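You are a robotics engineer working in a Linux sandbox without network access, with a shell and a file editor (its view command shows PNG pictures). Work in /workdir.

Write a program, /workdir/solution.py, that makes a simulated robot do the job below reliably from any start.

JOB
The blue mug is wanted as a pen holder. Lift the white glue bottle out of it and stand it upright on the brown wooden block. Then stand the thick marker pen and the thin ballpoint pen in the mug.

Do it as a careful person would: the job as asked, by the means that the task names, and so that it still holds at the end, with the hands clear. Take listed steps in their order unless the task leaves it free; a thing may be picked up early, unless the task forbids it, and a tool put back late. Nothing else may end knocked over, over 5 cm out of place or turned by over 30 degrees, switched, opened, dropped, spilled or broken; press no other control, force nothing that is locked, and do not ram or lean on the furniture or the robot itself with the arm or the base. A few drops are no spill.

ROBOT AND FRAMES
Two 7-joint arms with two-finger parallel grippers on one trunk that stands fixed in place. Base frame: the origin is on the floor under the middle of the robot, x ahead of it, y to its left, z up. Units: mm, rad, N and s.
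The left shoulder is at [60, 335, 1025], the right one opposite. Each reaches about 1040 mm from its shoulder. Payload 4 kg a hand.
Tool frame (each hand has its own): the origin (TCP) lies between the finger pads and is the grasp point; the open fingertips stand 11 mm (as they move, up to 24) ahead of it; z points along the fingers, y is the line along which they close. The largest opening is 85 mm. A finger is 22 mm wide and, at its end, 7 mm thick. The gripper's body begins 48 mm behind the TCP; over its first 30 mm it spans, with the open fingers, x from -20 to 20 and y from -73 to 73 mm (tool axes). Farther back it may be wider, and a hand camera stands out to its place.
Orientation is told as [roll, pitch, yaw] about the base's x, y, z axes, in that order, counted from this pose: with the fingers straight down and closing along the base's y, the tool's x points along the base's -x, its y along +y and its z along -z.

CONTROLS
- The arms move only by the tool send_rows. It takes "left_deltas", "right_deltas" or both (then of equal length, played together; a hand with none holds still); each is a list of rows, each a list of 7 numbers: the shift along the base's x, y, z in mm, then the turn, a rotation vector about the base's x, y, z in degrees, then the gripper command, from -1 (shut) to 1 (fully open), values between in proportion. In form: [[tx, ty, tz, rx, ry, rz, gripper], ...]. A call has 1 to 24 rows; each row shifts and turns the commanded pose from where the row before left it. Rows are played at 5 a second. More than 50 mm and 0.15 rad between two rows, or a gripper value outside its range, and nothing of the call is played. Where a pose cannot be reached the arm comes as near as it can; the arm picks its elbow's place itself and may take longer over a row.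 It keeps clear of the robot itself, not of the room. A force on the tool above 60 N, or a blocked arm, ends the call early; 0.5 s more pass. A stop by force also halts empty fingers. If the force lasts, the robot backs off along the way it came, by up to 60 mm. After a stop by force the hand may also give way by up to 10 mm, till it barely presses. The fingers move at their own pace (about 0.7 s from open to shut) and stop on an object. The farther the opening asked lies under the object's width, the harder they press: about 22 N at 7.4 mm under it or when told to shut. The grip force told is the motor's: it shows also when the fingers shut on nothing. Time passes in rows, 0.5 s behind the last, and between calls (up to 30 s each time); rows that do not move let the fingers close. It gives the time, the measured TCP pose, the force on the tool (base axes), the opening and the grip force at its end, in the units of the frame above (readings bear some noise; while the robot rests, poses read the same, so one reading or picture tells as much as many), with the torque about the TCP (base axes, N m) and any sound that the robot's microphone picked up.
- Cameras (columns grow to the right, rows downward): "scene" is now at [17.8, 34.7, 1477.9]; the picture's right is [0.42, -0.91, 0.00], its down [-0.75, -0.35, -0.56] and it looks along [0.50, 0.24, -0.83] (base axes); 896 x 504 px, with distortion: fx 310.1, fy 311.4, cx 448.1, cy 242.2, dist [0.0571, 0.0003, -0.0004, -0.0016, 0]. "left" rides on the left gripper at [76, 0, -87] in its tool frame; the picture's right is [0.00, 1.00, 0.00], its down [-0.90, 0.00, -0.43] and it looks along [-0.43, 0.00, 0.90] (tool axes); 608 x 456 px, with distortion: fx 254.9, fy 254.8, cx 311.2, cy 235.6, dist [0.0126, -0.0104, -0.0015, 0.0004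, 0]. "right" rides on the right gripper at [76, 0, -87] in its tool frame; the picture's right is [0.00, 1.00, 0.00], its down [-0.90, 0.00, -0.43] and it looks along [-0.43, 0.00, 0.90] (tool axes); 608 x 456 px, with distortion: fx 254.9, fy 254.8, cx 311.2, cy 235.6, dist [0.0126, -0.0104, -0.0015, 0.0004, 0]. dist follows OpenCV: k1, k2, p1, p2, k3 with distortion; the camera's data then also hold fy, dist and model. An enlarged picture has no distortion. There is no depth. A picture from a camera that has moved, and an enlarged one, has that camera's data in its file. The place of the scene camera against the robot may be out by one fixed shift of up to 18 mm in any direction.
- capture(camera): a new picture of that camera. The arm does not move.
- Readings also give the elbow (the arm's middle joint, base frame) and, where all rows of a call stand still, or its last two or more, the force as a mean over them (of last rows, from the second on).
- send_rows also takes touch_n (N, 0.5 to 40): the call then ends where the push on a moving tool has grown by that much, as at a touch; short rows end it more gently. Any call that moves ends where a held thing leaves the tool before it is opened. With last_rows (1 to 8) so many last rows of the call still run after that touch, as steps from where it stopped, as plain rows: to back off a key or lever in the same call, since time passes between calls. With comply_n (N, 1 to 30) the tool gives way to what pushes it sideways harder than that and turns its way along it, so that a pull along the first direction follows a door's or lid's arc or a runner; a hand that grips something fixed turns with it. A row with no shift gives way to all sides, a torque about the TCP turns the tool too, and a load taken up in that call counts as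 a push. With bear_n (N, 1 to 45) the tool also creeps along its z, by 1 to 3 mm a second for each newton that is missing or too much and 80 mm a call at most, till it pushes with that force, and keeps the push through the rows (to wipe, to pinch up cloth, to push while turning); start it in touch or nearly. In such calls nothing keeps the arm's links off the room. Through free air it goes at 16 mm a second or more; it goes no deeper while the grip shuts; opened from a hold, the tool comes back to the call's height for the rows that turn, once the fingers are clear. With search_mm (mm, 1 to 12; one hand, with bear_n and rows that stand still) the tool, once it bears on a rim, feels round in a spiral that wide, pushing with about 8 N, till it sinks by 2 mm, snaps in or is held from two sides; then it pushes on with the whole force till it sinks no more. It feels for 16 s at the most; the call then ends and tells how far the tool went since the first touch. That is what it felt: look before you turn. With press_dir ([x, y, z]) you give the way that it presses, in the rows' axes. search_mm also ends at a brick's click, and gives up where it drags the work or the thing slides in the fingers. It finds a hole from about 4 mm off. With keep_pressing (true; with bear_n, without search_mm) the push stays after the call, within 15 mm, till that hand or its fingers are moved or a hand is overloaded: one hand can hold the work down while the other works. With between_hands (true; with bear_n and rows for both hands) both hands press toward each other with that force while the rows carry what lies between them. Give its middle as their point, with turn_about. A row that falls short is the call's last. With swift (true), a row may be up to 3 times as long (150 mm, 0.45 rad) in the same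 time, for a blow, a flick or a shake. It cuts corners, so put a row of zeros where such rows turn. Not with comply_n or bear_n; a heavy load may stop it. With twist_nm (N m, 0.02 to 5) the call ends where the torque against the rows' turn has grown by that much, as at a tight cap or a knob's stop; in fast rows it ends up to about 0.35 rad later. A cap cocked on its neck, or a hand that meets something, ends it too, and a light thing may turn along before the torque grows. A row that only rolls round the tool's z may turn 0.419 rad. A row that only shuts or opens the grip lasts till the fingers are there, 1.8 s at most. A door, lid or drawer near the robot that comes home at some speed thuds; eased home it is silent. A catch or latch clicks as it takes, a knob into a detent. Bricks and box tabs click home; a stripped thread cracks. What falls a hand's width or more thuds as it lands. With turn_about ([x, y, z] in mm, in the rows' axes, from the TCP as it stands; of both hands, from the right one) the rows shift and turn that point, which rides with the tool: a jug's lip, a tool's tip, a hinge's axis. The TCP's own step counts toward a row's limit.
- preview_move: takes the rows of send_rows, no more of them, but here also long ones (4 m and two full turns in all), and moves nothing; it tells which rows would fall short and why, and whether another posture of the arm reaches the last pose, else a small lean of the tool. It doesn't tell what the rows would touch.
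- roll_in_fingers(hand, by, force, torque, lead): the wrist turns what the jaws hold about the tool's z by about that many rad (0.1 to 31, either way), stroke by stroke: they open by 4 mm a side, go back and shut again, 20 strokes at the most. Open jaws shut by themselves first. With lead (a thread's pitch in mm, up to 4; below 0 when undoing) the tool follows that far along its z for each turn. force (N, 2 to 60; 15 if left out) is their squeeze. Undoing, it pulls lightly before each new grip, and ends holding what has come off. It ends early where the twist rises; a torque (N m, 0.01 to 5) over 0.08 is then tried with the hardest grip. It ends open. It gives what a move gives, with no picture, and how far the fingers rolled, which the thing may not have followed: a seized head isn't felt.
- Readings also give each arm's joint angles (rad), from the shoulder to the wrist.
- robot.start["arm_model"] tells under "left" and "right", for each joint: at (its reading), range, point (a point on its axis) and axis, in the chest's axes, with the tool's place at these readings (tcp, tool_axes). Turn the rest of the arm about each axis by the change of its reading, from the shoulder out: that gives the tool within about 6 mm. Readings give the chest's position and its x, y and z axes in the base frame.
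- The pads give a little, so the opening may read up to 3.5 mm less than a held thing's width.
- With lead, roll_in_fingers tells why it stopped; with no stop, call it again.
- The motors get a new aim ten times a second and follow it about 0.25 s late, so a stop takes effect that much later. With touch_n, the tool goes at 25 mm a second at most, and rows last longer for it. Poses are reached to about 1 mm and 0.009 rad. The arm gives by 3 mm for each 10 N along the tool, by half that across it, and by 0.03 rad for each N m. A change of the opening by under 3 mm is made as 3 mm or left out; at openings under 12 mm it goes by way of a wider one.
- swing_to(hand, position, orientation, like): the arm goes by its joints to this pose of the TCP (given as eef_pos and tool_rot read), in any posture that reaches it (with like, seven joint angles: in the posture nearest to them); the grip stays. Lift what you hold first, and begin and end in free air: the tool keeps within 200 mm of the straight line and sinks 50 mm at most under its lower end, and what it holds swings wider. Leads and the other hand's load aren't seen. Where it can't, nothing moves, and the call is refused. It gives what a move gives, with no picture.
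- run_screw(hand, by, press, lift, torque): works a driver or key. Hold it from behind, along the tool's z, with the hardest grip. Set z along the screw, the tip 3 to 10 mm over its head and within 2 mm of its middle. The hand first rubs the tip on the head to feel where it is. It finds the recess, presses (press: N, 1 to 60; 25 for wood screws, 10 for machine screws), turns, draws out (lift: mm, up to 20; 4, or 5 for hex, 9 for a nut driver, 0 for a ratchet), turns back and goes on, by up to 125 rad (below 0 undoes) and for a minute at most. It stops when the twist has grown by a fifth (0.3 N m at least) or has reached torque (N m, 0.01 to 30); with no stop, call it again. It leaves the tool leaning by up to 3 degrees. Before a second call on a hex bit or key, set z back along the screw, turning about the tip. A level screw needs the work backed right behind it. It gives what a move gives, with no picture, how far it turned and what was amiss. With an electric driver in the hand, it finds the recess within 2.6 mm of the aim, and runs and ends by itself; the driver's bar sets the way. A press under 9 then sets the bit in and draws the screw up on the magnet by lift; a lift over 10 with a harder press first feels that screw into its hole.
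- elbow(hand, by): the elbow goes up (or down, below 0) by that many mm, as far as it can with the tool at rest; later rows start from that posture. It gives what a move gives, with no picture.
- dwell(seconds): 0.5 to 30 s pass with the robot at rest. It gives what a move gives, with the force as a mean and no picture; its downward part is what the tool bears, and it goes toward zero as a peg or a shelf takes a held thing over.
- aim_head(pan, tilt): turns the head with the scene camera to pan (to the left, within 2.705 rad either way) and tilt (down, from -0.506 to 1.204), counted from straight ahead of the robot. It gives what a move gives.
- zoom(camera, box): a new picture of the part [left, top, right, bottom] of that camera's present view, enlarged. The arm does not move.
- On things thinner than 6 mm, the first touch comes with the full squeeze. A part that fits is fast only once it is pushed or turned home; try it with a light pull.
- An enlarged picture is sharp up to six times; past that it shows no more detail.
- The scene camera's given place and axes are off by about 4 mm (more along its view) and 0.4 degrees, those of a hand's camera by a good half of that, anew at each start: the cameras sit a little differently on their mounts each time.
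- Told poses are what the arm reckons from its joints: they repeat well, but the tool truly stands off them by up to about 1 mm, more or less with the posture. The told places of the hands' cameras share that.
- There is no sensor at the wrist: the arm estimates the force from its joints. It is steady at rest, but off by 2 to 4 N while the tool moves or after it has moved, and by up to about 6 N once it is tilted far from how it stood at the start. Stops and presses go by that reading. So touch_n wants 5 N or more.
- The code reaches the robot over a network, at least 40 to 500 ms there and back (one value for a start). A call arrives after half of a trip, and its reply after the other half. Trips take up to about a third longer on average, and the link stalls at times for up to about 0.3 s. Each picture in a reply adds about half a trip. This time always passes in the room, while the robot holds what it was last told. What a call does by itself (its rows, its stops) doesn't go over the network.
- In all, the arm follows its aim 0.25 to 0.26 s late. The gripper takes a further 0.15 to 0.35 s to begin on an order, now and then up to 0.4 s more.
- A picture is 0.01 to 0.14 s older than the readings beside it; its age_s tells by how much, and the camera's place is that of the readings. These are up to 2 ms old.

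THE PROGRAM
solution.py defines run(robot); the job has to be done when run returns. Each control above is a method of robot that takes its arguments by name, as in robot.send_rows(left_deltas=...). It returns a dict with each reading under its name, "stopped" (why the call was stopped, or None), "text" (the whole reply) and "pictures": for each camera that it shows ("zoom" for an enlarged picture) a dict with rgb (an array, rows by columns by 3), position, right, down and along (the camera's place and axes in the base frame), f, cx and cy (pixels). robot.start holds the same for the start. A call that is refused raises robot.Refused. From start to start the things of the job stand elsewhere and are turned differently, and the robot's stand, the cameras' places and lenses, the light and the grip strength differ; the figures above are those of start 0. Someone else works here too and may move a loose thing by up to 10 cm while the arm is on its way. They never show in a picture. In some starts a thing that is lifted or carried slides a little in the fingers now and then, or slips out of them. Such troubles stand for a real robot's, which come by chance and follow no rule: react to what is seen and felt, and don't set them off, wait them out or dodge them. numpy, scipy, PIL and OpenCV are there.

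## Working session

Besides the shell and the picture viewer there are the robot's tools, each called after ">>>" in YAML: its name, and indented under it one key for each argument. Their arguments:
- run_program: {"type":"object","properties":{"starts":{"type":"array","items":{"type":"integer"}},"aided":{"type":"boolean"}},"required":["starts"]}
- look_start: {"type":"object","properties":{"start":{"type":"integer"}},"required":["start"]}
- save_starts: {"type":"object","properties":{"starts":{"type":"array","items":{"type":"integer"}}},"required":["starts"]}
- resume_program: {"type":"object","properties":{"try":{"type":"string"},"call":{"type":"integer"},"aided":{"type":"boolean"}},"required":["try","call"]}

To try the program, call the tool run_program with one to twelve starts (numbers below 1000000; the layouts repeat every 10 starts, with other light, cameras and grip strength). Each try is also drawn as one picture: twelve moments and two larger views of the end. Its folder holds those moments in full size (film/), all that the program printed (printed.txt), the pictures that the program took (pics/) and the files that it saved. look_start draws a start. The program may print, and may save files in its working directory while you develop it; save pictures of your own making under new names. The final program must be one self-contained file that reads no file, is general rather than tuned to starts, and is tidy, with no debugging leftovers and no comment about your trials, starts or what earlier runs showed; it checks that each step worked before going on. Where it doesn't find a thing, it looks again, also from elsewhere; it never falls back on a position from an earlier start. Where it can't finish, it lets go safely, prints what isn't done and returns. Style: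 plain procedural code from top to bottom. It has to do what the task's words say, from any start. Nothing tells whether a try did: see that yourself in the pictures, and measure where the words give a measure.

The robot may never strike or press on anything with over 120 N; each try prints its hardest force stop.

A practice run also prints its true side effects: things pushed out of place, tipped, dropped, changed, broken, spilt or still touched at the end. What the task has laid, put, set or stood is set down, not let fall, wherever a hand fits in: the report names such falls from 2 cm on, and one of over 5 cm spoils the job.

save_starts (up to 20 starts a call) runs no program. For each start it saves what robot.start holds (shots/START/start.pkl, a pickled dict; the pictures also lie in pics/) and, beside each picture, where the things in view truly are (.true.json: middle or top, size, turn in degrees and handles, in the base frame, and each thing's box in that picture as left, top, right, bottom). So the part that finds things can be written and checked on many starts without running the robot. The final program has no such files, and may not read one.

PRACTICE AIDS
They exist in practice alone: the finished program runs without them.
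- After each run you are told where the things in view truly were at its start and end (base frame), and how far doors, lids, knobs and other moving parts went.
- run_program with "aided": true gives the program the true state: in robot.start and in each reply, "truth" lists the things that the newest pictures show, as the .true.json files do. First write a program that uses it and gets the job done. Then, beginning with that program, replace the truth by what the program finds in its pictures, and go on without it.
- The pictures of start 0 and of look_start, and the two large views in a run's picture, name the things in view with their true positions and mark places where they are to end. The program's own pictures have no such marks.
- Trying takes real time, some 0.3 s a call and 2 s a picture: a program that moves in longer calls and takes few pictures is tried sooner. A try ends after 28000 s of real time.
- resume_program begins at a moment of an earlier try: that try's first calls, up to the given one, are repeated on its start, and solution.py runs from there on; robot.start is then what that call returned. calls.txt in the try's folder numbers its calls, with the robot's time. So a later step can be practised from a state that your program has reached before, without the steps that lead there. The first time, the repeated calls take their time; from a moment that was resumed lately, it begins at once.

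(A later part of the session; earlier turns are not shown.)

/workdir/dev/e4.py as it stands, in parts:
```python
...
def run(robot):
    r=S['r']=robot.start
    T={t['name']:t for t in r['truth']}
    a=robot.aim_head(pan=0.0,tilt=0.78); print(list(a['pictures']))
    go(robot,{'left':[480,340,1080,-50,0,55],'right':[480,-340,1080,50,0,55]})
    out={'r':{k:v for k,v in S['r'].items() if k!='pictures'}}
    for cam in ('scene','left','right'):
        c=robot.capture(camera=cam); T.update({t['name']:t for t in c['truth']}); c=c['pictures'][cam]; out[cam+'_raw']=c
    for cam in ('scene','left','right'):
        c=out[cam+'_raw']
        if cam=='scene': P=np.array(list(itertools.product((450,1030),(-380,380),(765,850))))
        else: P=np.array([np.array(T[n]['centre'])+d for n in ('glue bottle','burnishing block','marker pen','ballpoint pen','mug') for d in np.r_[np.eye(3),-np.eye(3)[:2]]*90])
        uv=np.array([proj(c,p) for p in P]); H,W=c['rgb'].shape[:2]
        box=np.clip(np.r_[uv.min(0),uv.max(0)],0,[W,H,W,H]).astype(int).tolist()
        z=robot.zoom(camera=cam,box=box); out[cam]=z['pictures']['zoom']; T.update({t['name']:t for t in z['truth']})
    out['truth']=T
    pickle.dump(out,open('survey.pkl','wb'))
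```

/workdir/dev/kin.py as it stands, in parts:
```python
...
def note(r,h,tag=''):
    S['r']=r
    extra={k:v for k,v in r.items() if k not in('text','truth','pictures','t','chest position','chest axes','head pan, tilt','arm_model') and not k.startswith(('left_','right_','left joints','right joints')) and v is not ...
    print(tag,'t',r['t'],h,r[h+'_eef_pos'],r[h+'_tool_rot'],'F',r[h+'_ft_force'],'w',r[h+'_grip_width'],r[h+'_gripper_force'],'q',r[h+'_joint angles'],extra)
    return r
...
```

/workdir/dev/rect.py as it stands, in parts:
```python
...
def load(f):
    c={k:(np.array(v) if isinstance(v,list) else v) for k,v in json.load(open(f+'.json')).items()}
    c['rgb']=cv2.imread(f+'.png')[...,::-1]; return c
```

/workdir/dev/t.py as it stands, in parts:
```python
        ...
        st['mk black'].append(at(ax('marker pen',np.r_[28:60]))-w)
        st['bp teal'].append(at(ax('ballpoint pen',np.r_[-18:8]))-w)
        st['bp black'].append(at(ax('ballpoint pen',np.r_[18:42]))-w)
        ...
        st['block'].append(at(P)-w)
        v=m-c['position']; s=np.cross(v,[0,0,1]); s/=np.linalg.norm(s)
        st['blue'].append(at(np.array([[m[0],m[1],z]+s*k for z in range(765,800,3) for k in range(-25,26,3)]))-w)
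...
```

```bash
cd /workdir; cat > dev/p1_shapes.py <<'EOF'
"""Stands the glue bottle on the wooden block, then the marker and the ballpoint pen in the mug.

A hand that is not working waits at a post from which its camera watches the bench. Each thing
is found by fitting its coloured shape to the pictures of all three cameras, and every move is
checked against these shapes. Units are mm and degrees. A tool pose is (x, y, z, heading, roll,
tilt): tilt 0 points the fingers down, a positive tilt raises them toward the heading, camera on top.
"""
import itertools
from functools import lru_cache
from types import SimpleNamespace

import cv2
import numpy as np
from scipy.optimize import least_squares
from scipy.spatial import ConvexHull
from scipy.spatial.transform import Rotation

HANDS = ("left", "right")
CAMERAS = ("scene", "left", "right")
PENS = ("marker", "ballpoint")
UP = np.array([0.0, 0.0, 1.0])

ZONE_X, ZONE_Y = (400, 1080), (-420, 420)  # what the arms can reach of the bench
CLUTTER_HEIGHT = 90                        # assumed for whatever else covers the wood

MUG_HEIGHT, MUG_FLOOR, MUG_BORE = 95, 7, 35.5
BLOCK_HEIGHT = 22
CAP_HEIGHT, CAP_WIDTH = 141, 29
LENGTH = {"bottle": 175, "marker": 135, "ballpoint": 118}
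LYING_WIDTH = {"bottle": 66, "marker": 17.5, "ballpoint": 9}
LYING_HEIGHT = {"bottle": 21, "marker": 9, "ballpoint": 4.5}  # of the axis


# ---------------------------------------------------------------- frames and shapes

def frame(position=(0, 0, 0), rotation=np.eye(3)):
    """A 4 x 4 pose, or a stack of them."""
    shape = np.broadcast_shapes(np.shape(position)[:-1], np.shape(rotation)[:-2])
    result = np.tile(np.eye(4), shape + (1, 1))
    result[..., :3, :3] = rotation
    result[..., :3, 3] = position
    return result


def carry(pose, points):
    """Points of a pose's own frame (or of each in a stack) in the outer frame."""
    return points @ np.swapaxes(pose[..., :3, :3], -1, -2) + pose[..., None, :3, 3]


def within(pose, points):
    """Points of the outer frame in a pose's own frame."""
    return (points - pose[:3, 3]) @ pose[:3, :3]


def on_axis(pose, station):
    return pose[:3, 3] + station * pose[:3, 2]


def unit(vector):
    return vector / np.linalg.norm(vector, axis=-1, keepdims=True)


def bearing(vector):
    return np.degrees(np.arctan2(vector[..., 1], vector[..., 0]))


def nearest_turn(angle, reference):
    return reference + (angle - reference + 180) % 360 - 180


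def box(xs, ys, zs):
    return np.array(list(itertools.product(xs, ys, zs)), float)


def turned(*rings, sides=16):
    """Corners of a solid round z, from rings of (z, radius) or (z, radius in x, radius in y)."""
    angles = np.arange(sides) * 2 * np.pi / sides
    return np.array([(r[1] * np.cos(a), r[-1] * np.sin(a), r[0]) for r in rings for a in angles])


def handle_parts():
    line = [(38, 77), (55, 81), (68, 73), (72, 58), (66, 41), (53, 28), (38, 22)]
    ball = np.vstack([np.diag([5, 6.5, 5]), -np.diag([5, 6.5, 5]), box((-3, 3), (-4, 4), (-3, 3))])
    return [("blue", np.vstack([ball + (a[0], 0, a[1]), ball + (b[0], 0, b[1])]))
            for a, b in zip(line, line[1:])]


# Each thing as convex parts with their colours; z runs up from the foot, or along a pen.
PARTS = {
    "mug": [("blue", turned((0, 36), (4, 39), (MUG_HEIGHT, 39), sides=24)),
            ("any", turned((MUG_HEIGHT - 0.1, 37), (MUG_HEIGHT, 37), sides=24))] + handle_parts(),
    "bottle": [("plain", turned((0, 30, 18), (4, 33, 21), (100, 33, 21), (133, 13))),
               ("purple", turned((133, 14.3), (151, 14.3))),
               ("purple", turned((151, 7), (175, 3)))],
    "block": [("brown", np.vstack([box((-60, 60), (-35, 35), (2, 19)),
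                                   box((-57, 57), (-32, 32), (0, BLOCK_HEIGHT))]))],
    "marker": [("black", turned((0, 8.3), (8, 8.3))),
               ("white", turned((8, 8.6), (87, 8.6))),
               ("black", turned((87, 9), (135, 9)))],
    "ballpoint": [("teal or black", turned((0, 4.1), (35, 4.1), sides=8)),
                  ("teal", turned((35, 4.1), (71, 4.1), sides=8)),
                  ("black", turned((71, 4.7), (104, 4.7), (118, 1), sides=8))],
}
KEY_PART = {"mug": 0, "bottle": 1, "block": 0, "marker": 1, "ballpoint": 1}  # the most telling one


def middle(name):
    """The middle of a thing's most telling part, in its own frame."""
    corners = PARTS[name][KEY_PART[name]][1]
    return (corners.min(0) + corners.max(0)) / 2


def fingertip(opening):
    """How far the fingertips stand ahead of the TCP."""
    return np.sqrt(57.15 ** 2 - (opening / 2 - 5.7) ** 2) - 33


def hand_parts(opening):
    """The hand as (convex part, room to leave round it), in the tool frame; fingers first."""
    half, tip = opening / 2, fingertip(opening)
    finger = np.vstack([box((-11, 11), (half, half + 7), (tip - 38, tip)),
                        box((-8, 8), (half + 13,), (tip - 42, tip - 7))])
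    linkage = np.vstack([box((-14, 14), (half + 1, half + 29), (tip - 42,)),
                         box((-19, 19), (half + 1,), (tip - 50,)),
                         box((-19, 19), (60 + half / 6,), (-58 - 0.6 * half, -70 - 0.6 * half)),
                         box((-19, 19), (7, 38), (-85,))])
    mirror = np.array([1, -1, 1])
    return [(finger, 0), (finger * mirror, 0), (linkage, 2), (linkage * mirror, 2),
            (box((-20, 20), (-22, 22), (-100, -48)), 2),
            (box((-54, -20), (-16, 16), (-122, -80)), 5),
            (box((68, 106), (-15, 15), (-117, -80)), 5),
            (box((36, 75), (-46, 46), (-163, -134)), 6),
            (turned((-98, 38), (-260, 38), sides=8), 6),
            (turned((-250, 52), (-358, 52), sides=8), 10)]


def skin(corners, spacing):
    """Points spread along the edges of a convex part."""
    edges = {tuple(sorted(pair)) for face in ConvexHull(corners).simplices
             for pair in itertools.combinations(face, 2)}
    points = np.vstack([corners] + [
        np.linspace(corners[a], corners[b], 2 + int(np.linalg.norm(corners[a] - corners[b]) / spacing))
        for a, b in sorted(edges)])
    return points[np.unique(np.round(points / spacing), axis=0, return_index=True)[1]]


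@lru_cache(maxsize=None)
def hand_skin(opening):
    """Points on the hand, the room to leave round each, and which of them are on the fingers."""
    parts = [(skin(corners, 7 + 2.2 * room), room) for corners, room in hand_parts(opening)]
    rooms = np.concatenate([np.full(len(points), room) for points, room in parts])
    return np.vstack([points for points, _ in parts]), rooms, rooms == 0


@lru_cache(maxsize=None)
def thing_skin(name):
    spacing = {"bottle": 14, "marker": 7, "ballpoint": 4}[name]
    return np.vstack([skin(corners, spacing) for _, corners in PARTS[name]])


@lru_cache(maxsize=None)
def thing_faces(name):
    """The planes that bound each part of a thing, and the corners of a box round all of it."""
    corners = np.vstack([part for _, part in PARTS[name]])
    faces = [np.unique(ConvexHull(part).equations.round(3), axis=0) for _, part in PARTS[name]]
    return faces, corners.min(0), corners.max(0)


def gap_to(name, pose, points, far=40.0):
    """How far each point is from a thing (below 0: inside it), up to `far`."""
    faces, low, high = thing_faces(name)
    local = within(pose, points)
    near = np.all((local > low - far) & (local < high + far), axis=-1)
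    local = local[near]
    found = np.min([(local @ planes[:, :3].T + planes[:, 3]).max(1) for planes in faces], axis=0)
    if name == "mug":
        found = np.maximum(found, MUG_BORE - np.hypot(local[:, 0], local[:, 1]))
    gaps = np.full(near.shape, far)
    gaps[near] = np.minimum(found, far)
    return gaps


def displacement(name, before, after):
    """How far a thing has moved between two poses; a pen's spin does not count."""
    marks = np.array([[0, 0, 0], [0, 0, LENGTH.get(name, 0)]], float)
    return np.linalg.norm(carry(after, marks) - carry(before, marks), axis=1).max()


EOF
cat > dev/p2_vision.py <<'EOF'
# ---------------------------------------------------------------- pictures

def camera_pose(picture):
    axes = np.column_stack([picture[key] for key in ("right", "down", "along")])
    return frame(picture["position"], Rotation.from_matrix(axes).as_matrix())


def project(view, points):
    """Pixels and depths of points."""
    local = within(view.eye, points)
    depth = np.maximum(local[..., 2:], 1.0)
    return local[..., :2] * view.f / depth + view.centre, depth[..., 0]


def sample(view, image, points):
    """An image's values where points appear in a view; 0 outside of it."""
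    pixels = np.rint(project(view, points)[0]).astype(int)
    inside = np.all((pixels >= 0) & (pixels < image.shape[1::-1]), axis=-1)
    values = np.zeros(inside.shape + image.shape[2:], image.dtype)
    values[inside] = image[pixels[inside][:, 1], pixels[inside][:, 0]]
    return values


def outline(pixels):
    """The convex outline of some pixels, in sixteenths of a pixel."""
    return cv2.convexHull(np.rint(np.clip(pixels, -2e4, 2e4) * 16).astype(np.int32))


def robot_mask(w, view):
    """Where the robot's arms and hands show in a view."""
    mask = np.zeros(view.tone.shape[:2], np.uint8)
    ball = turned((-45, 35), (0, 60), (45, 35), sides=8)
    for hand in HANDS:
        tool = tool_frame(w, hand)
        parts = [carry(tool, corners) for corners, _ in hand_parts(w.read[hand + "_grip_width"])]
        if hand != view.camera:
            joints = [w.arms[hand].shoulder, np.array(w.read[hand + "_elbow"]), on_axis(tool, -w.arms[hand].hand)]
            parts += [np.vstack([ball + a, ball + b]) for a, b in zip(joints, joints[1:])]
        for corners in parts[:5] if hand == view.camera else parts:
            pixels, depth = project(view, corners)
            if depth.min() > 5:
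                rim = 1.0 if hand == view.camera else 5.0
                cv2.fillConvexPoly(mask, outline(pixels), 1, shift=4)
                cv2.polylines(mask, [outline(pixels)], True, 1, int(1 + 2 * rim * view.f / depth.mean()), shift=4)
    return mask > 0


def ramp(value, threshold, width):
    return np.clip((value - threshold) / width, -1, 1)


def classify(w, view):
    """Rates each pixel from -1 to 1 for each colour, by how it differs from the bench's wood."""
    camera = w.cameras[view.camera]
    view.eye = view.told @ camera.error
    view.free = ~robot_mask(w, view)
    red, blue, light = np.moveaxis(view.tone - camera.wood, 2, 0)
    wood = -ramp(np.hypot(red, blue), 0.07, 0.02)
    bare = light[(wood > 0) & view.free]
    light = light - (np.median(bare) if bare.size > 0.1 * light.size else 0)
    teal = np.minimum(ramp(-red, 0.17, 0.07), -ramp(blue, 0.3, 0.07))
    grey = np.minimum.reduce([ramp(blue - red, 0.085, 0.04), -ramp(blue, 0.3, 0.07), -ramp(-red, 0.2, 0.05)])
    black = np.maximum(np.minimum(grey, ramp(-light, 0.25, 0.2)),
                       np.minimum(ramp(-light, 1.0, 0.2), -ramp(np.hypot(red, blue), 0.3, 0.07)))
    purple = np.minimum(ramp(blue, 0.35, 0.15), ramp(red, 0.05, 0.08))
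    view.colours = {
        "wood": wood, "teal": teal, "black": black, "purple": purple, "any": np.zeros_like(wood),
        "white": np.minimum(grey, ramp(light, -0.3, 0.2)),
        "blue": np.minimum(ramp(blue, 0.33, 0.15), ramp(-red, 0.1, 0.1)),
        "brown": np.minimum(ramp(red - blue, 0.2, 0.1), ramp(red, 0.07, 0.04)),
        "plain": np.maximum.reduce([grey, purple, black]),
        "teal or black": np.maximum(teal, black),
    }


def take_view(w, name, points=None):
    """A picture of one camera, enlarged to the given points if there are any."""
    camera = w.cameras[name]
    limits = np.tile(camera.size, 2)
    window = limits * [0, 0, 1, 1]
    if points is not None:
        eye = camera.mount if name == "scene" else tool_frame(w, name) @ camera.mount
        pixels = project(SimpleNamespace(eye=eye @ camera.error, f=camera.f, centre=camera.centre), points)[0]
        wanted = np.clip(np.r_[pixels.min(0), pixels.max(0)], 0, limits)
        if np.all(wanted[2:] - wanted[:2] > 40):
            window = wanted
    picture = w.robot.zoom(camera=name, box=[int(edge) for edge in window])["pictures"]["zoom"]
    logs = np.log(cv2.GaussianBlur(picture["rgb"].astype(np.float32), (0, 0), 0.8) + 8)
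    tone = np.dstack([logs[..., 0] - logs[..., 1], logs[..., 2] - logs[..., 1], logs.mean(2)])
    view = SimpleNamespace(camera=name, told=camera_pose(picture), tone=tone, f=picture["f"],
                           centre=np.array([picture["cx"], picture["cy"]]))
    classify(w, view)
    return view


# ---------------------------------------------------------------- fitting shapes to pictures

def paint(view, name, pose):
    """Draws a thing: part i as 1 + i, a band round it as 1 + i + the number of parts.

    Gives the drawing, the slice of the view that it covers and the mm^2 of one pixel."""
    projected = [project(view, carry(pose, corners)) for _, corners in PARTS[name]]
    depths = [depth.mean() for _, depth in projected]
    pixel = np.mean(depths) / view.f
    if min(depth.min() for _, depth in projected) < 15:
        return np.zeros((0, 0), np.uint8), np.s_[:0, :0], 0.0
    band = int(1 + 7 / pixel)
    pixels = np.vstack([pixels for pixels, _ in projected])
    size = view.free.shape[::-1]
    low = np.clip(pixels.min(0) - band, 0, size).astype(int)
    high = np.clip(pixels.max(0) + band, 0, size).astype(int)
    drawing = np.zeros((high - low)[::-1], np.uint8)
    if drawing.size:
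        outlines = [(int(i), outline(projected[i][0] - low)) for i in np.argsort(depths)[::-1]]
        for i, shape in outlines:
            cv2.polylines(drawing, [shape], True, 1 + i + len(outlines), band, shift=4)
        for i, shape in outlines:
            cv2.fillConvexPoly(drawing, shape, 1 + i, shift=4)
    return drawing, np.s_[low[1]:high[1], low[0]:high[0]], pixel ** 2


def evidence_for(w, name, views):
    """Per view: what each pixel scores under each number of a thing's drawing, and which pixels count.

    Pixels that the robot covers, or that another known thing accounts for, do not count."""
    evidence = []
    for view in views:
        taken = np.zeros(view.free.shape, np.uint8)
        for other in w.poses.keys() - {name}:
            drawing, window, _ = paint(view, other, w.poses[other])
            for i, (colour, _) in enumerate(PARTS[other]):
                taken[window] |= (drawing == 1 + i) & (view.colours[colour][window] > 0)
        counts = view.free & (cv2.dilate(taken, np.ones((3, 3), np.uint8)) == 0)
        inner = [view.colours[colour] * counts for colour, _ in PARTS[name]]
        scores = np.stack([np.zeros_like(inner[0])] + inner + [-np.maximum(part, 0) for part in inner])
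        evidence.append((view, scores, counts))
    return evidence


def agreement(evidence, name, pose):
    """How well the pictures agree with a thing in this pose, in mm^2."""
    total = 0.0
    for view, scores, _ in evidence:
        drawing, window, area = paint(view, name, pose)
        total += area * np.take_along_axis(scores[(slice(None),) + window], drawing[None], 0).sum()
    return total


def judge(evidence, name, pose):
    """A pose with its agreement, the share of one silhouette that shows of it, and the agreement per mm^2."""
    visible, whole = 0.0, 1.0
    coloured = [1 + i for i, (colour, _) in enumerate(PARTS[name]) if colour != "any"]
    for view, _, counts in evidence:
        drawing, window, area = paint(view, name, pose)
        inside = np.isin(drawing, coloured)
        visible += area * (inside & counts[window]).sum()
        whole = max(whole, area * inside.sum())
    score = agreement(evidence, name, pose)
    return SimpleNamespace(pose=pose, score=score, shown=visible / whole, match=score / max(visible, 1.0))


def refine(evidence, name, pose_of, start, steps=(8, 4, 2, 1, 0.5)):
    """Climbs from `start` to the numbers whose pose agrees best with the pictures."""
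    best = np.array(start, float)
    top = agreement(evidence, name, pose_of(best))
    for step in steps:
        for _ in range(10):
            before = top
            for move in np.eye(len(best)) * step:
                for numbers in (best + move, best - move):
                    score = agreement(evidence, name, pose_of(numbers))
                    if score > top:
                        best, top = numbers, score
                        break
            if top == before:
                break
    return judge(evidence, name, pose_of(best))


def refine_along(evidence, name, pose, pivot, shifts, turns, **options):
    """Refines a pose by shifts along some directions and turns about some axes through a pivot."""
    shifts, turns = np.reshape(shifts, (-1, 3)), np.reshape(turns, (-1, 3))

    def pose_of(numbers):
        turn = Rotation.from_rotvec(numbers[len(shifts):] @ turns / 60).as_matrix()
        return frame(pivot - turn @ pivot + numbers[:len(shifts)] @ shifts, turn) @ pose

    return refine(evidence, name, pose_of, np.zeros(len(shifts) + len(turns)), **options)


# ---------------------------------------------------------------- finding the things

def support(w, name, places):
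    """The height of what a thing rests on at these (x, y): bench, block or the mug's floor."""
    places = np.asarray(places)[..., :2]
    points = np.concatenate([places, np.full(places.shape[:-1] + (1,), w.table)], -1)
    height = points[..., 2].copy()
    if name in LENGTH and "block" in w.poses:
        height += BLOCK_HEIGHT * np.all(np.abs(within(w.poses["block"], points)[..., :2]) < (57, 32), axis=-1)
    if name == "bottle" and "mug" in w.poses:
        height += MUG_FLOOR * (np.linalg.norm(places - w.poses["mug"][:2, 3], axis=-1) < 25)
    return height


def resting_pose(w, name, lying, numbers):
    """The pose(s) of a thing at rest, from (x, y) of its key part and its turn as an arc at 60 mm."""
    numbers = np.asarray(numbers, float)
    turn = Rotation.from_rotvec(numbers[..., 2:] / 60 * UP).as_matrix()
    height = support(w, name, numbers) + (LYING_HEIGHT[name] if lying else middle(name)[2])
    if lying:
        turn = turn @ np.array([[0, 0, 1], [1, 0, 0], [0, 1, 0]])
    return frame(np.concatenate([numbers[..., :2], height[..., None]], -1) - turn @ middle(name), turn)


def leaning_pose(w, name, flipped, numbers):
    """The pose of a pen in the mug, from (x, y) of its foot and of where it passes the rim."""
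    room = MUG_BORE - LYING_HEIGHT[name] + 1
    low, high = (spot * min(1.0, room / max(np.linalg.norm(spot), 1e-6)) for spot in np.reshape(numbers, (2, 2)))
    axis = unit(np.r_[high - low, MUG_HEIGHT - MUG_FLOOR - LYING_HEIGHT[name] / 2])
    foot = w.poses["mug"][:3, 3] + np.r_[low, MUG_FLOOR + LYING_HEIGHT[name] * np.hypot(*axis[:2])]
    if flipped:
        foot, axis = foot + LENGTH[name] * axis, -axis
    side = unit(np.cross([0, 1, 0], axis))
    return frame(foot, np.column_stack([side, np.cross(axis, side), axis]))


def zone_grid(step):
    xs, ys = np.arange(*ZONE_X, step), np.arange(*ZONE_Y, step)
    return np.stack(np.meshgrid(xs, ys, indexing="ij"), -1).astype(float)


def resting_guesses(w, evidence, name, lying, count):
    """The likeliest places of a thing at rest anywhere in the zone, as (votes, numbers)."""
    places = zone_grid(3 if name == "ballpoint" else 6).reshape(-1, 2)
    height = support(w, name, places) + (LYING_HEIGHT[name] if lying else middle(name)[2])
    votes = sum(sample(view, scores[1 + KEY_PART[name]], np.c_[places, height]) for view, scores, _ in evidence)
    places = places[votes > max(0.3, 0.3 * votes.max())]
    if not len(places):
        return []
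    arcs = np.linspace(0, 120 * np.pi, 36 if lying else 8, endpoint=False)
    numbers = np.c_[np.repeat(places, len(arcs), 0), np.tile(arcs, len(places))]
    poses = resting_pose(w, name, lying, numbers)
    votes = np.zeros(len(numbers))
    for i, (_, corners) in enumerate(PARTS[name]):
        centre, half = corners.mean(0), np.ptp(corners, axis=0) / 2
        probes = {1 + i: centre + 0.6 * np.diag(half)[np.argmax(half)] * [[-1], [0], [1]]}
        if name in PENS:
            probes[1 + i + len(PARTS[name])] = centre + [[half[0] + 8, 0, 0], [-half[0] - 8, 0, 0]]
        for number, points in probes.items():
            votes += sum(sample(view, scores[number], carry(poses, points)).sum(1) for view, scores, _ in evidence)
    guesses = []
    while len(guesses) < count and votes.max() > 0:
        best = numbers[np.argmax(votes)]
        guesses.append((votes.max(), best))
        alike = np.cos((numbers[:, 2] - best[2]) / 60) > 0.5
        votes[alike & (np.linalg.norm(numbers[:, :2] - best[:2], axis=1) < 40)] = 0
    return guesses


def resting_fits(w, evidence, name):
    fits = []
    for lying in {"mug": [False], "block": [False], "bottle": [False, True]}.get(name, [True]):
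        for _, guess in resting_guesses(w, evidence, name, lying, 3):
            fits.append(refine(evidence, name, lambda numbers: resting_pose(w, name, lying, numbers), guess))
    return fits


def leaning_fits(w, evidence, name):
    spots = [np.zeros(2)] + list(turned((0, 24), sides=6)[:, :2])
    starts = [np.r_[low, high] for low in spots for high in turned((0, 28), sides=14)[:, :2]]
    fits = []
    for flipped in (False, True):
        def pose_of(numbers):
            return leaning_pose(w, name, flipped, numbers)
        ranked = sorted(starts, key=lambda numbers: -agreement(evidence, name, pose_of(numbers)))
        fits += [refine(evidence, name, pose_of, start) for start in ranked[:2]]
    return fits


def convincing(fit):
    return fit.match > 0.3 and fit.shown > 0.3


def find(w, name, views):
    """Searches the pictures for a thing that is not in a hand, and notes its pose if it shows."""
    evidence = evidence_for(w, name, views)
    fits = resting_fits(w, evidence, name)
    if name in PENS and "mug" in w.poses and not any(fit.match > 0.55 and fit.shown > 1 for fit in fits):
        fits += leaning_fits(w, evidence, name)
    if name in w.poses:
        fits.append(judge(evidence, name, w.poses[name]))
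    if not fits:
        return False
    best = max(fits, key=lambda fit: fit.score)
    if name in LENGTH and best.match < 0.6 and best.shown > 1 and not in_mug(w, name, best.pose):
        askew = refine_along(evidence, name, best.pose, on_axis(best.pose, LENGTH[name] / 2), np.eye(3), np.eye(3))
        if askew.match > best.match + 0.15 and askew.shown > 1:
            best = askew
    if convincing(best):
        w.poses[name] = best.pose
    return convincing(best)


def in_mug(w, name, pose):
    """Whether a thing in this pose reaches well down into the mug."""
    if "mug" not in w.poses:
        return False
    ends = within(w.poses["mug"], carry(pose, np.array([[0, 0, 0], [0, 0, LENGTH[name]]], float)))
    foot, top = ends[np.argsort(ends[:, 2])]
    return np.hypot(*foot[:2]) < MUG_BORE and foot[2] < 0.6 * MUG_HEIGHT and top[2] > 0.9 * MUG_HEIGHT


def align_cameras(w, views):
    """Corrects the cameras' mounts and the bench's height, so that all views agree on the known things."""
    names = list(w.poses)
    centres = np.array([carry(w.poses[name], middle(name)[None])[0] for name in names])
    rays = []
    for i, name in enumerate(names):
        for evidence in evidence_for(w, name, views):
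            view = evidence[0]
            fit = refine_along([evidence], name, w.poses[name], centres[i], view.eye[:3, :2].T, [],
                               steps=(16, 8, 4, 2, 1, 0.5, 0.25))
            if convincing(fit):
                rays.append((i, view, unit(within(view.eye, carry(fit.pose, middle(name)[None])[0]))))
    spread = np.array([[10.0] * 3 + [0.006] * 3] + [[2.0] * 3 + [0.004] * 3] * 2)

    def unpack(numbers):
        errors = numbers[:18].reshape(3, 6) * spread
        mounts = frame(errors[:, :3], Rotation.from_rotvec(errors[:, 3:]).as_matrix())
        return dict(zip(CAMERAS, mounts)), np.c_[numbers[19:].reshape(-1, 2), np.full(len(names), numbers[18])]

    def misses(numbers):
        errors, shifts = unpack(numbers)
        off = [np.cross(within(view.told @ errors[view.camera], centres[i] + shifts[i]), ray) for i, view, ray in rays]
        return np.concatenate([numbers[:18], numbers[18:] / 50] + [miss / 0.7 for miss in off])

    errors, shifts = unpack(least_squares(misses, np.zeros(19 + 2 * len(names)), loss="soft_l1", f_scale=2).x)
    w.table += shifts[0, 2]
    for name, shift in zip(names, shifts):
        w.poses[name] = frame(shift) @ w.poses[name]
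    for view in views:
        w.cameras[view.camera].error = errors[view.camera]
        classify(w, view)


def find_bench(w, views):
    """Finds the mug, and by it the bench's height and the colour of the wood in each camera."""
    evidence = evidence_for(w, "mug", views)
    options = []
    for w.table in np.arange(550.0, 1000.0, 12.0):
        for _, guess in resting_guesses(w, evidence, "mug", False, 1):
            options.append(judge(evidence, "mug", resting_pose(w, "mug", False, guess)))
    if not options:
        return False
    pose = max(options, key=lambda fit: fit.score).pose
    fit = refine_along(evidence, "mug", pose, pose[:3, 3], np.eye(3), UP, steps=(16, 8, 4, 2, 1))
    if fit.match < 0.1:
        return False
    w.poses["mug"], w.table = fit.pose, fit.pose[2, 3]
    around = fit.pose[:3, 3] + turned(*[(0, radius) for radius in range(70, 200, 10)], sides=60)
    for view in views:
        tones = sample(view, view.tone, around)[sample(view, view.free, around)]
        if len(tones) > 50:
            w.cameras[view.camera].wood = np.median(tones, axis=0)
        classify(w, view)
    align_cameras(w, views)
    return True


def map_clutter(w, views):
    """Notes where the bench begins and how far each spot of it is from anything that covers the wood."""
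    step = 5
    places = zone_grid(step)
    points = np.dstack([places, np.full(places.shape[:2], w.table)])
    bare = np.any([sample(view, (view.colours["wood"] > 0) & view.free, points) for view in views], axis=0)
    bare = cv2.morphologyEx(bare.astype(np.uint8), cv2.MORPH_OPEN, np.ones((3, 3), np.uint8)) > 0
    w.front = places[np.argmax(bare.mean(1) > 0.5 * bare.mean(1).max()), 0, 0]
    covered = ~bare & (places[..., 0] > w.front + 2 * step)
    for name, pose in w.poses.items():
        covered &= gap_to(name, pose, points) > 30
    covered = cv2.morphologyEx(covered.astype(np.uint8), cv2.MORPH_OPEN, np.ones((7, 7), np.uint8))
    w.clutter = step * (cv2.distanceTransform(1 - covered, cv2.DIST_L2, 3)
                        - cv2.distanceTransform(covered, cv2.DIST_L2, 3))


EOF
cat > dev/vt.py <<'EOF'
import pickle,glob,time,sys
exec(open('dev/p1_shapes.py').read()+open('dev/p2_vision.py').read())
def tool_frame(w,h): return frame(w.read[h+'_eef_pos'],Rotation.from_euler('xyz',w.read[h+'_tool_rot']).as_matrix()@np.diag([-1.,1,-1]))
NM={'mug':'mug','bottle':'glue bottle','block':'burnishing block','marker':'marker pen','ballpoint':'ballpoint pen'}
def undist(c):
    K=np.array([[c['f'],0,c['cx']],[0,c['fy'],c['cy']],[0,0,1]]); K2=K.copy();K2[1,1]=c['f']
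    return dict(c,rgb=cv2.undistort(c['rgb'],K,np.array(c['dist']),None,K2))
def overlay(w,view,rgb):
    im=rgb[...,::-1].copy(); im[~view.free]=im[~view.free]//2+np.uint8([0,0,100])
    for n,p in w.poses.items():
        for _,c in PARTS[n]: cv2.polylines(im,[outline(project(view,carry(p,c))[0])],True,(0,255,0),1,cv2.LINE_AA,shift=4)
    return im
np.set_printoptions(precision=1,suppress=True,linewidth=170)
for k,f in enumerate(sorted(glob.glob('runs/0[01]*/survey.pkl'))):
    d=pickle.load(open(f,'rb')); t0=time.time()
    class R:
        wide=True
        def zoom(s,camera,box): return {'pictures':{'zoom':undist(d[camera+'_raw']) if s.wide else d[camera]}}
    w=SimpleNamespace(robot=R(),read=d['r'],poses={},table=0,arms={h:SimpleNamespace(shoulder=np.array([60,s*335,1025.]),hand=309.5) for h,s in (('left',1),('right',-1))},
      cameras={c:SimpleNamespace(error=np.eye(4),wood=np.float32([0.03,-0.12,5]),size=np.array([608,456])) for c in CAMERAS})
    wide=[take_view(w,c) for c in CAMERAS]
    ok=find_bench(w,wide); t1=time.time(); tb=w.table
    w.robot.wide=False
    views=[take_view(w,c) for c in CAMERAS]
    res=[find(w,n,views) for n in PARTS]; t2=time.time()
    align_cameras(w,views)
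    res=[find(w,n,views) for n in PARTS]
    for v in wide: classify(w,v)
    map_clutter(w,[views[0]]+wide[1:])
    s=''
    for n in w.poses:
        t=d['truth'][NM[n]]; p=w.poses[n]; fit=judge(evidence_for(w,n,views),n,p)
        c=on_axis(p,LENGTH[n]/2) if n in LENGTH else p[:3,3]; tc=np.array(t['centre'])+([0,18,0] if n=='mug' else 0)
        yaw=bearing(p[:3,2] if n in PENS else p[:3,0]); m=180 if n in('block','bottle') else 360
        s+=f" {n[:3]}{(c-tc)[:2]}{(yaw-t['yaw']+m/2)%m-m/2:.0f}d m{fit.match:.2f}"
    print(f[5:16],all(res),f'{tb:.0f} {w.table:.1f} fr{w.front:.0f} t{t1-t0:.1f} {t2-t1:.1f}',s,w.cameras['scene'].error[:3,3])
    if k in (0,3):
        cl=cv2.resize(np.uint8(np.clip(w.clutter*2+100,0,255))[::-1,::-1],(560,454))
        ims=[overlay(w,v,d[v.camera]['rgb'])[:454] for v in views]; wi=overlay(w,wide[1],undist(d['left_raw'])['rgb'])[:454]
        a=np.hstack(ims[:2]); b=np.hstack([ims[2],wi,np.dstack([cl]*3)]); a=np.pad(a,((0,0),(0,b.shape[1]-a.shape[1]),(0,0)))
        cv2.imwrite(f'my/v{k}.png',np.vstack([a,b]))
EOF
python3 dev/vt.py
```

```text
009_start22 True 764 763.8 fr600 t0.9 1.9  mug[ 6.  -1.5]116d m0.87 bot[ 4.5 -1. ]-4d m0.82 blo[ 4.5 -1. ]0d m0.80 mar[ 1.5 -3.3]0d m0.74 bal[ 3.1 -2. ]1d m0.65 [  0.7 -10.9   0.7]
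010_start20 True 767 764.2 fr550 t1.0 2.4  mug[ 3.2 -1.2]-1d m0.85 bot[ 2. -1.]1d m0.79 blo[ 2.5 -0.5]0d m0.84 mar[ 2.5 -1.6]-0d m0.70 bal[ 1.  -0.5]0d m0.69 [12.8  2.1 -4.5]
010_start21 True 765 762.1 fr600 t0.8 1.7  mug[2. 2.]111d m0.79 bot[1. 3.]2d m0.79 blo[1.5 3.5]-0d m0.87 mar[0.7 1.4]0d m0.71 bal[-0.5  2. ]-0d m0.70 [-6.8  8.9 -4.3]
010_start23 True 764 761.8 fr495 t0.9 2.5  mug[0.4 2.5]-1d m0.84 bot[-0.5  3. ]4d m0.78 blo[0.5 3. ]1d m0.87 mar[-1.7  1.5]-0d m0.75 bal[-0.8  2.9]0d m0.70 [-1.9  6.   2.6]
010_start24 True 763 763.4 fr500 t0.9 2.2  mug[0.5 0. ]-0d m0.82 bot[-0.5  0.5]-0d m0.78 blo[0.  0.5]1d m0.71 mar[-1.4 -0.6]0d m0.75 bal[-1.   0.5]-0d m0.68 [-17.3   2.3  -2.4]
010_start25 True 764 762.1 fr600 t0.9 1.7  mug[ 4.  -1.5]108d m0.79 bot[ 3.7 -0.9]-1d m0.80 blo[ 4. -2.]0d m0.89 mar[ 0.4 -2.5]-1d m0.73 bal[ 2.  -1.5]0d m0.72 [-6.4 -3.4 -4.4]
010_start26 True 765 762.9 fr550 t0.8 1.8  mug[4.1 0.8]127d m0.75 bot[3.5 1.5]1d m0.80 blo[2.5 1.6]0d m0.74 mar[3.2 2.6]-1d m0.81 bal[1.5 0.5]-0d m0.71 [ -2.5 -15.9   2.8]
010_start27 True 770 765.5 fr545 t0.8 1.8  mug[ 0.8 -3.1]110d m0.74 bot[ 0. -2.]-1d m0.78 blo[ 1.  -1.5]-0d m0.82 mar[ 1.2 -2.7]0d m0.64 bal[-0.5 -0.5]-0d m0.65 [-6.8  3.  -6.1]
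010_start28 True 766 763.0 fr600 t0.9 1.6  mug[ 2.8 -2.1]91d m0.78 bot[ 1.  -1.5]1d m0.79 blo[ 0.5 -2. ]-0d m0.85 mar[-0.4 -1.2]-0d m0.69 bal[-0.5 -0.5]-0d m0.66 [-13.6   1.1  -1.4]
010_start29 True 765 764.2 fr545 t0.8 1.7  mug[-2.  0.]111d m0.75 bot[-3.  1.]1d m0.80 blo[-1.  2.]-1d m0.87 mar[-5.1  1.1]-1d m0.71 bal[-2.4  1.5]1d m0.69 [ 9.8  2.4 -9.9]
010_start30 True 769 763.3 fr545 t0.8 2.6  mug[ 0. -2.]114d m0.77 bot[-1.5 -1. ]0d m0.79 blo[-0.5 -1. ]0d m0.85 mar[-0.5 -2.6]-0d m0.70 bal[-2. -2.]0d m0.71 [-7.4  1.8  3.1]
010_start31 True 768 764.3 fr605 t0.9 2.2  mug[ 6.5 -1. ]-2d m0.84 bot[5.7 0.1]-1d m0.78 blo[ 6.  -0.9]0d m0.90 mar[ 5.7 -1.1]0d m0.68 bal[ 4.5 -0.5]-0d m0.70 [ -3.9 -14.4   5.5]
010_start33 True 772 766.5 fr500 t0.8 2.8  mug[ 1.  -1.5]-2d m0.84 bot[ 0. -1.]4d m0.78 blo[0.5 0. ]0d m0.80 mar[-1.  -0.2]0d m0.72 bal[-0.5 -0.5]0d m0.70 [ 2.8  6.  -5.2]
```

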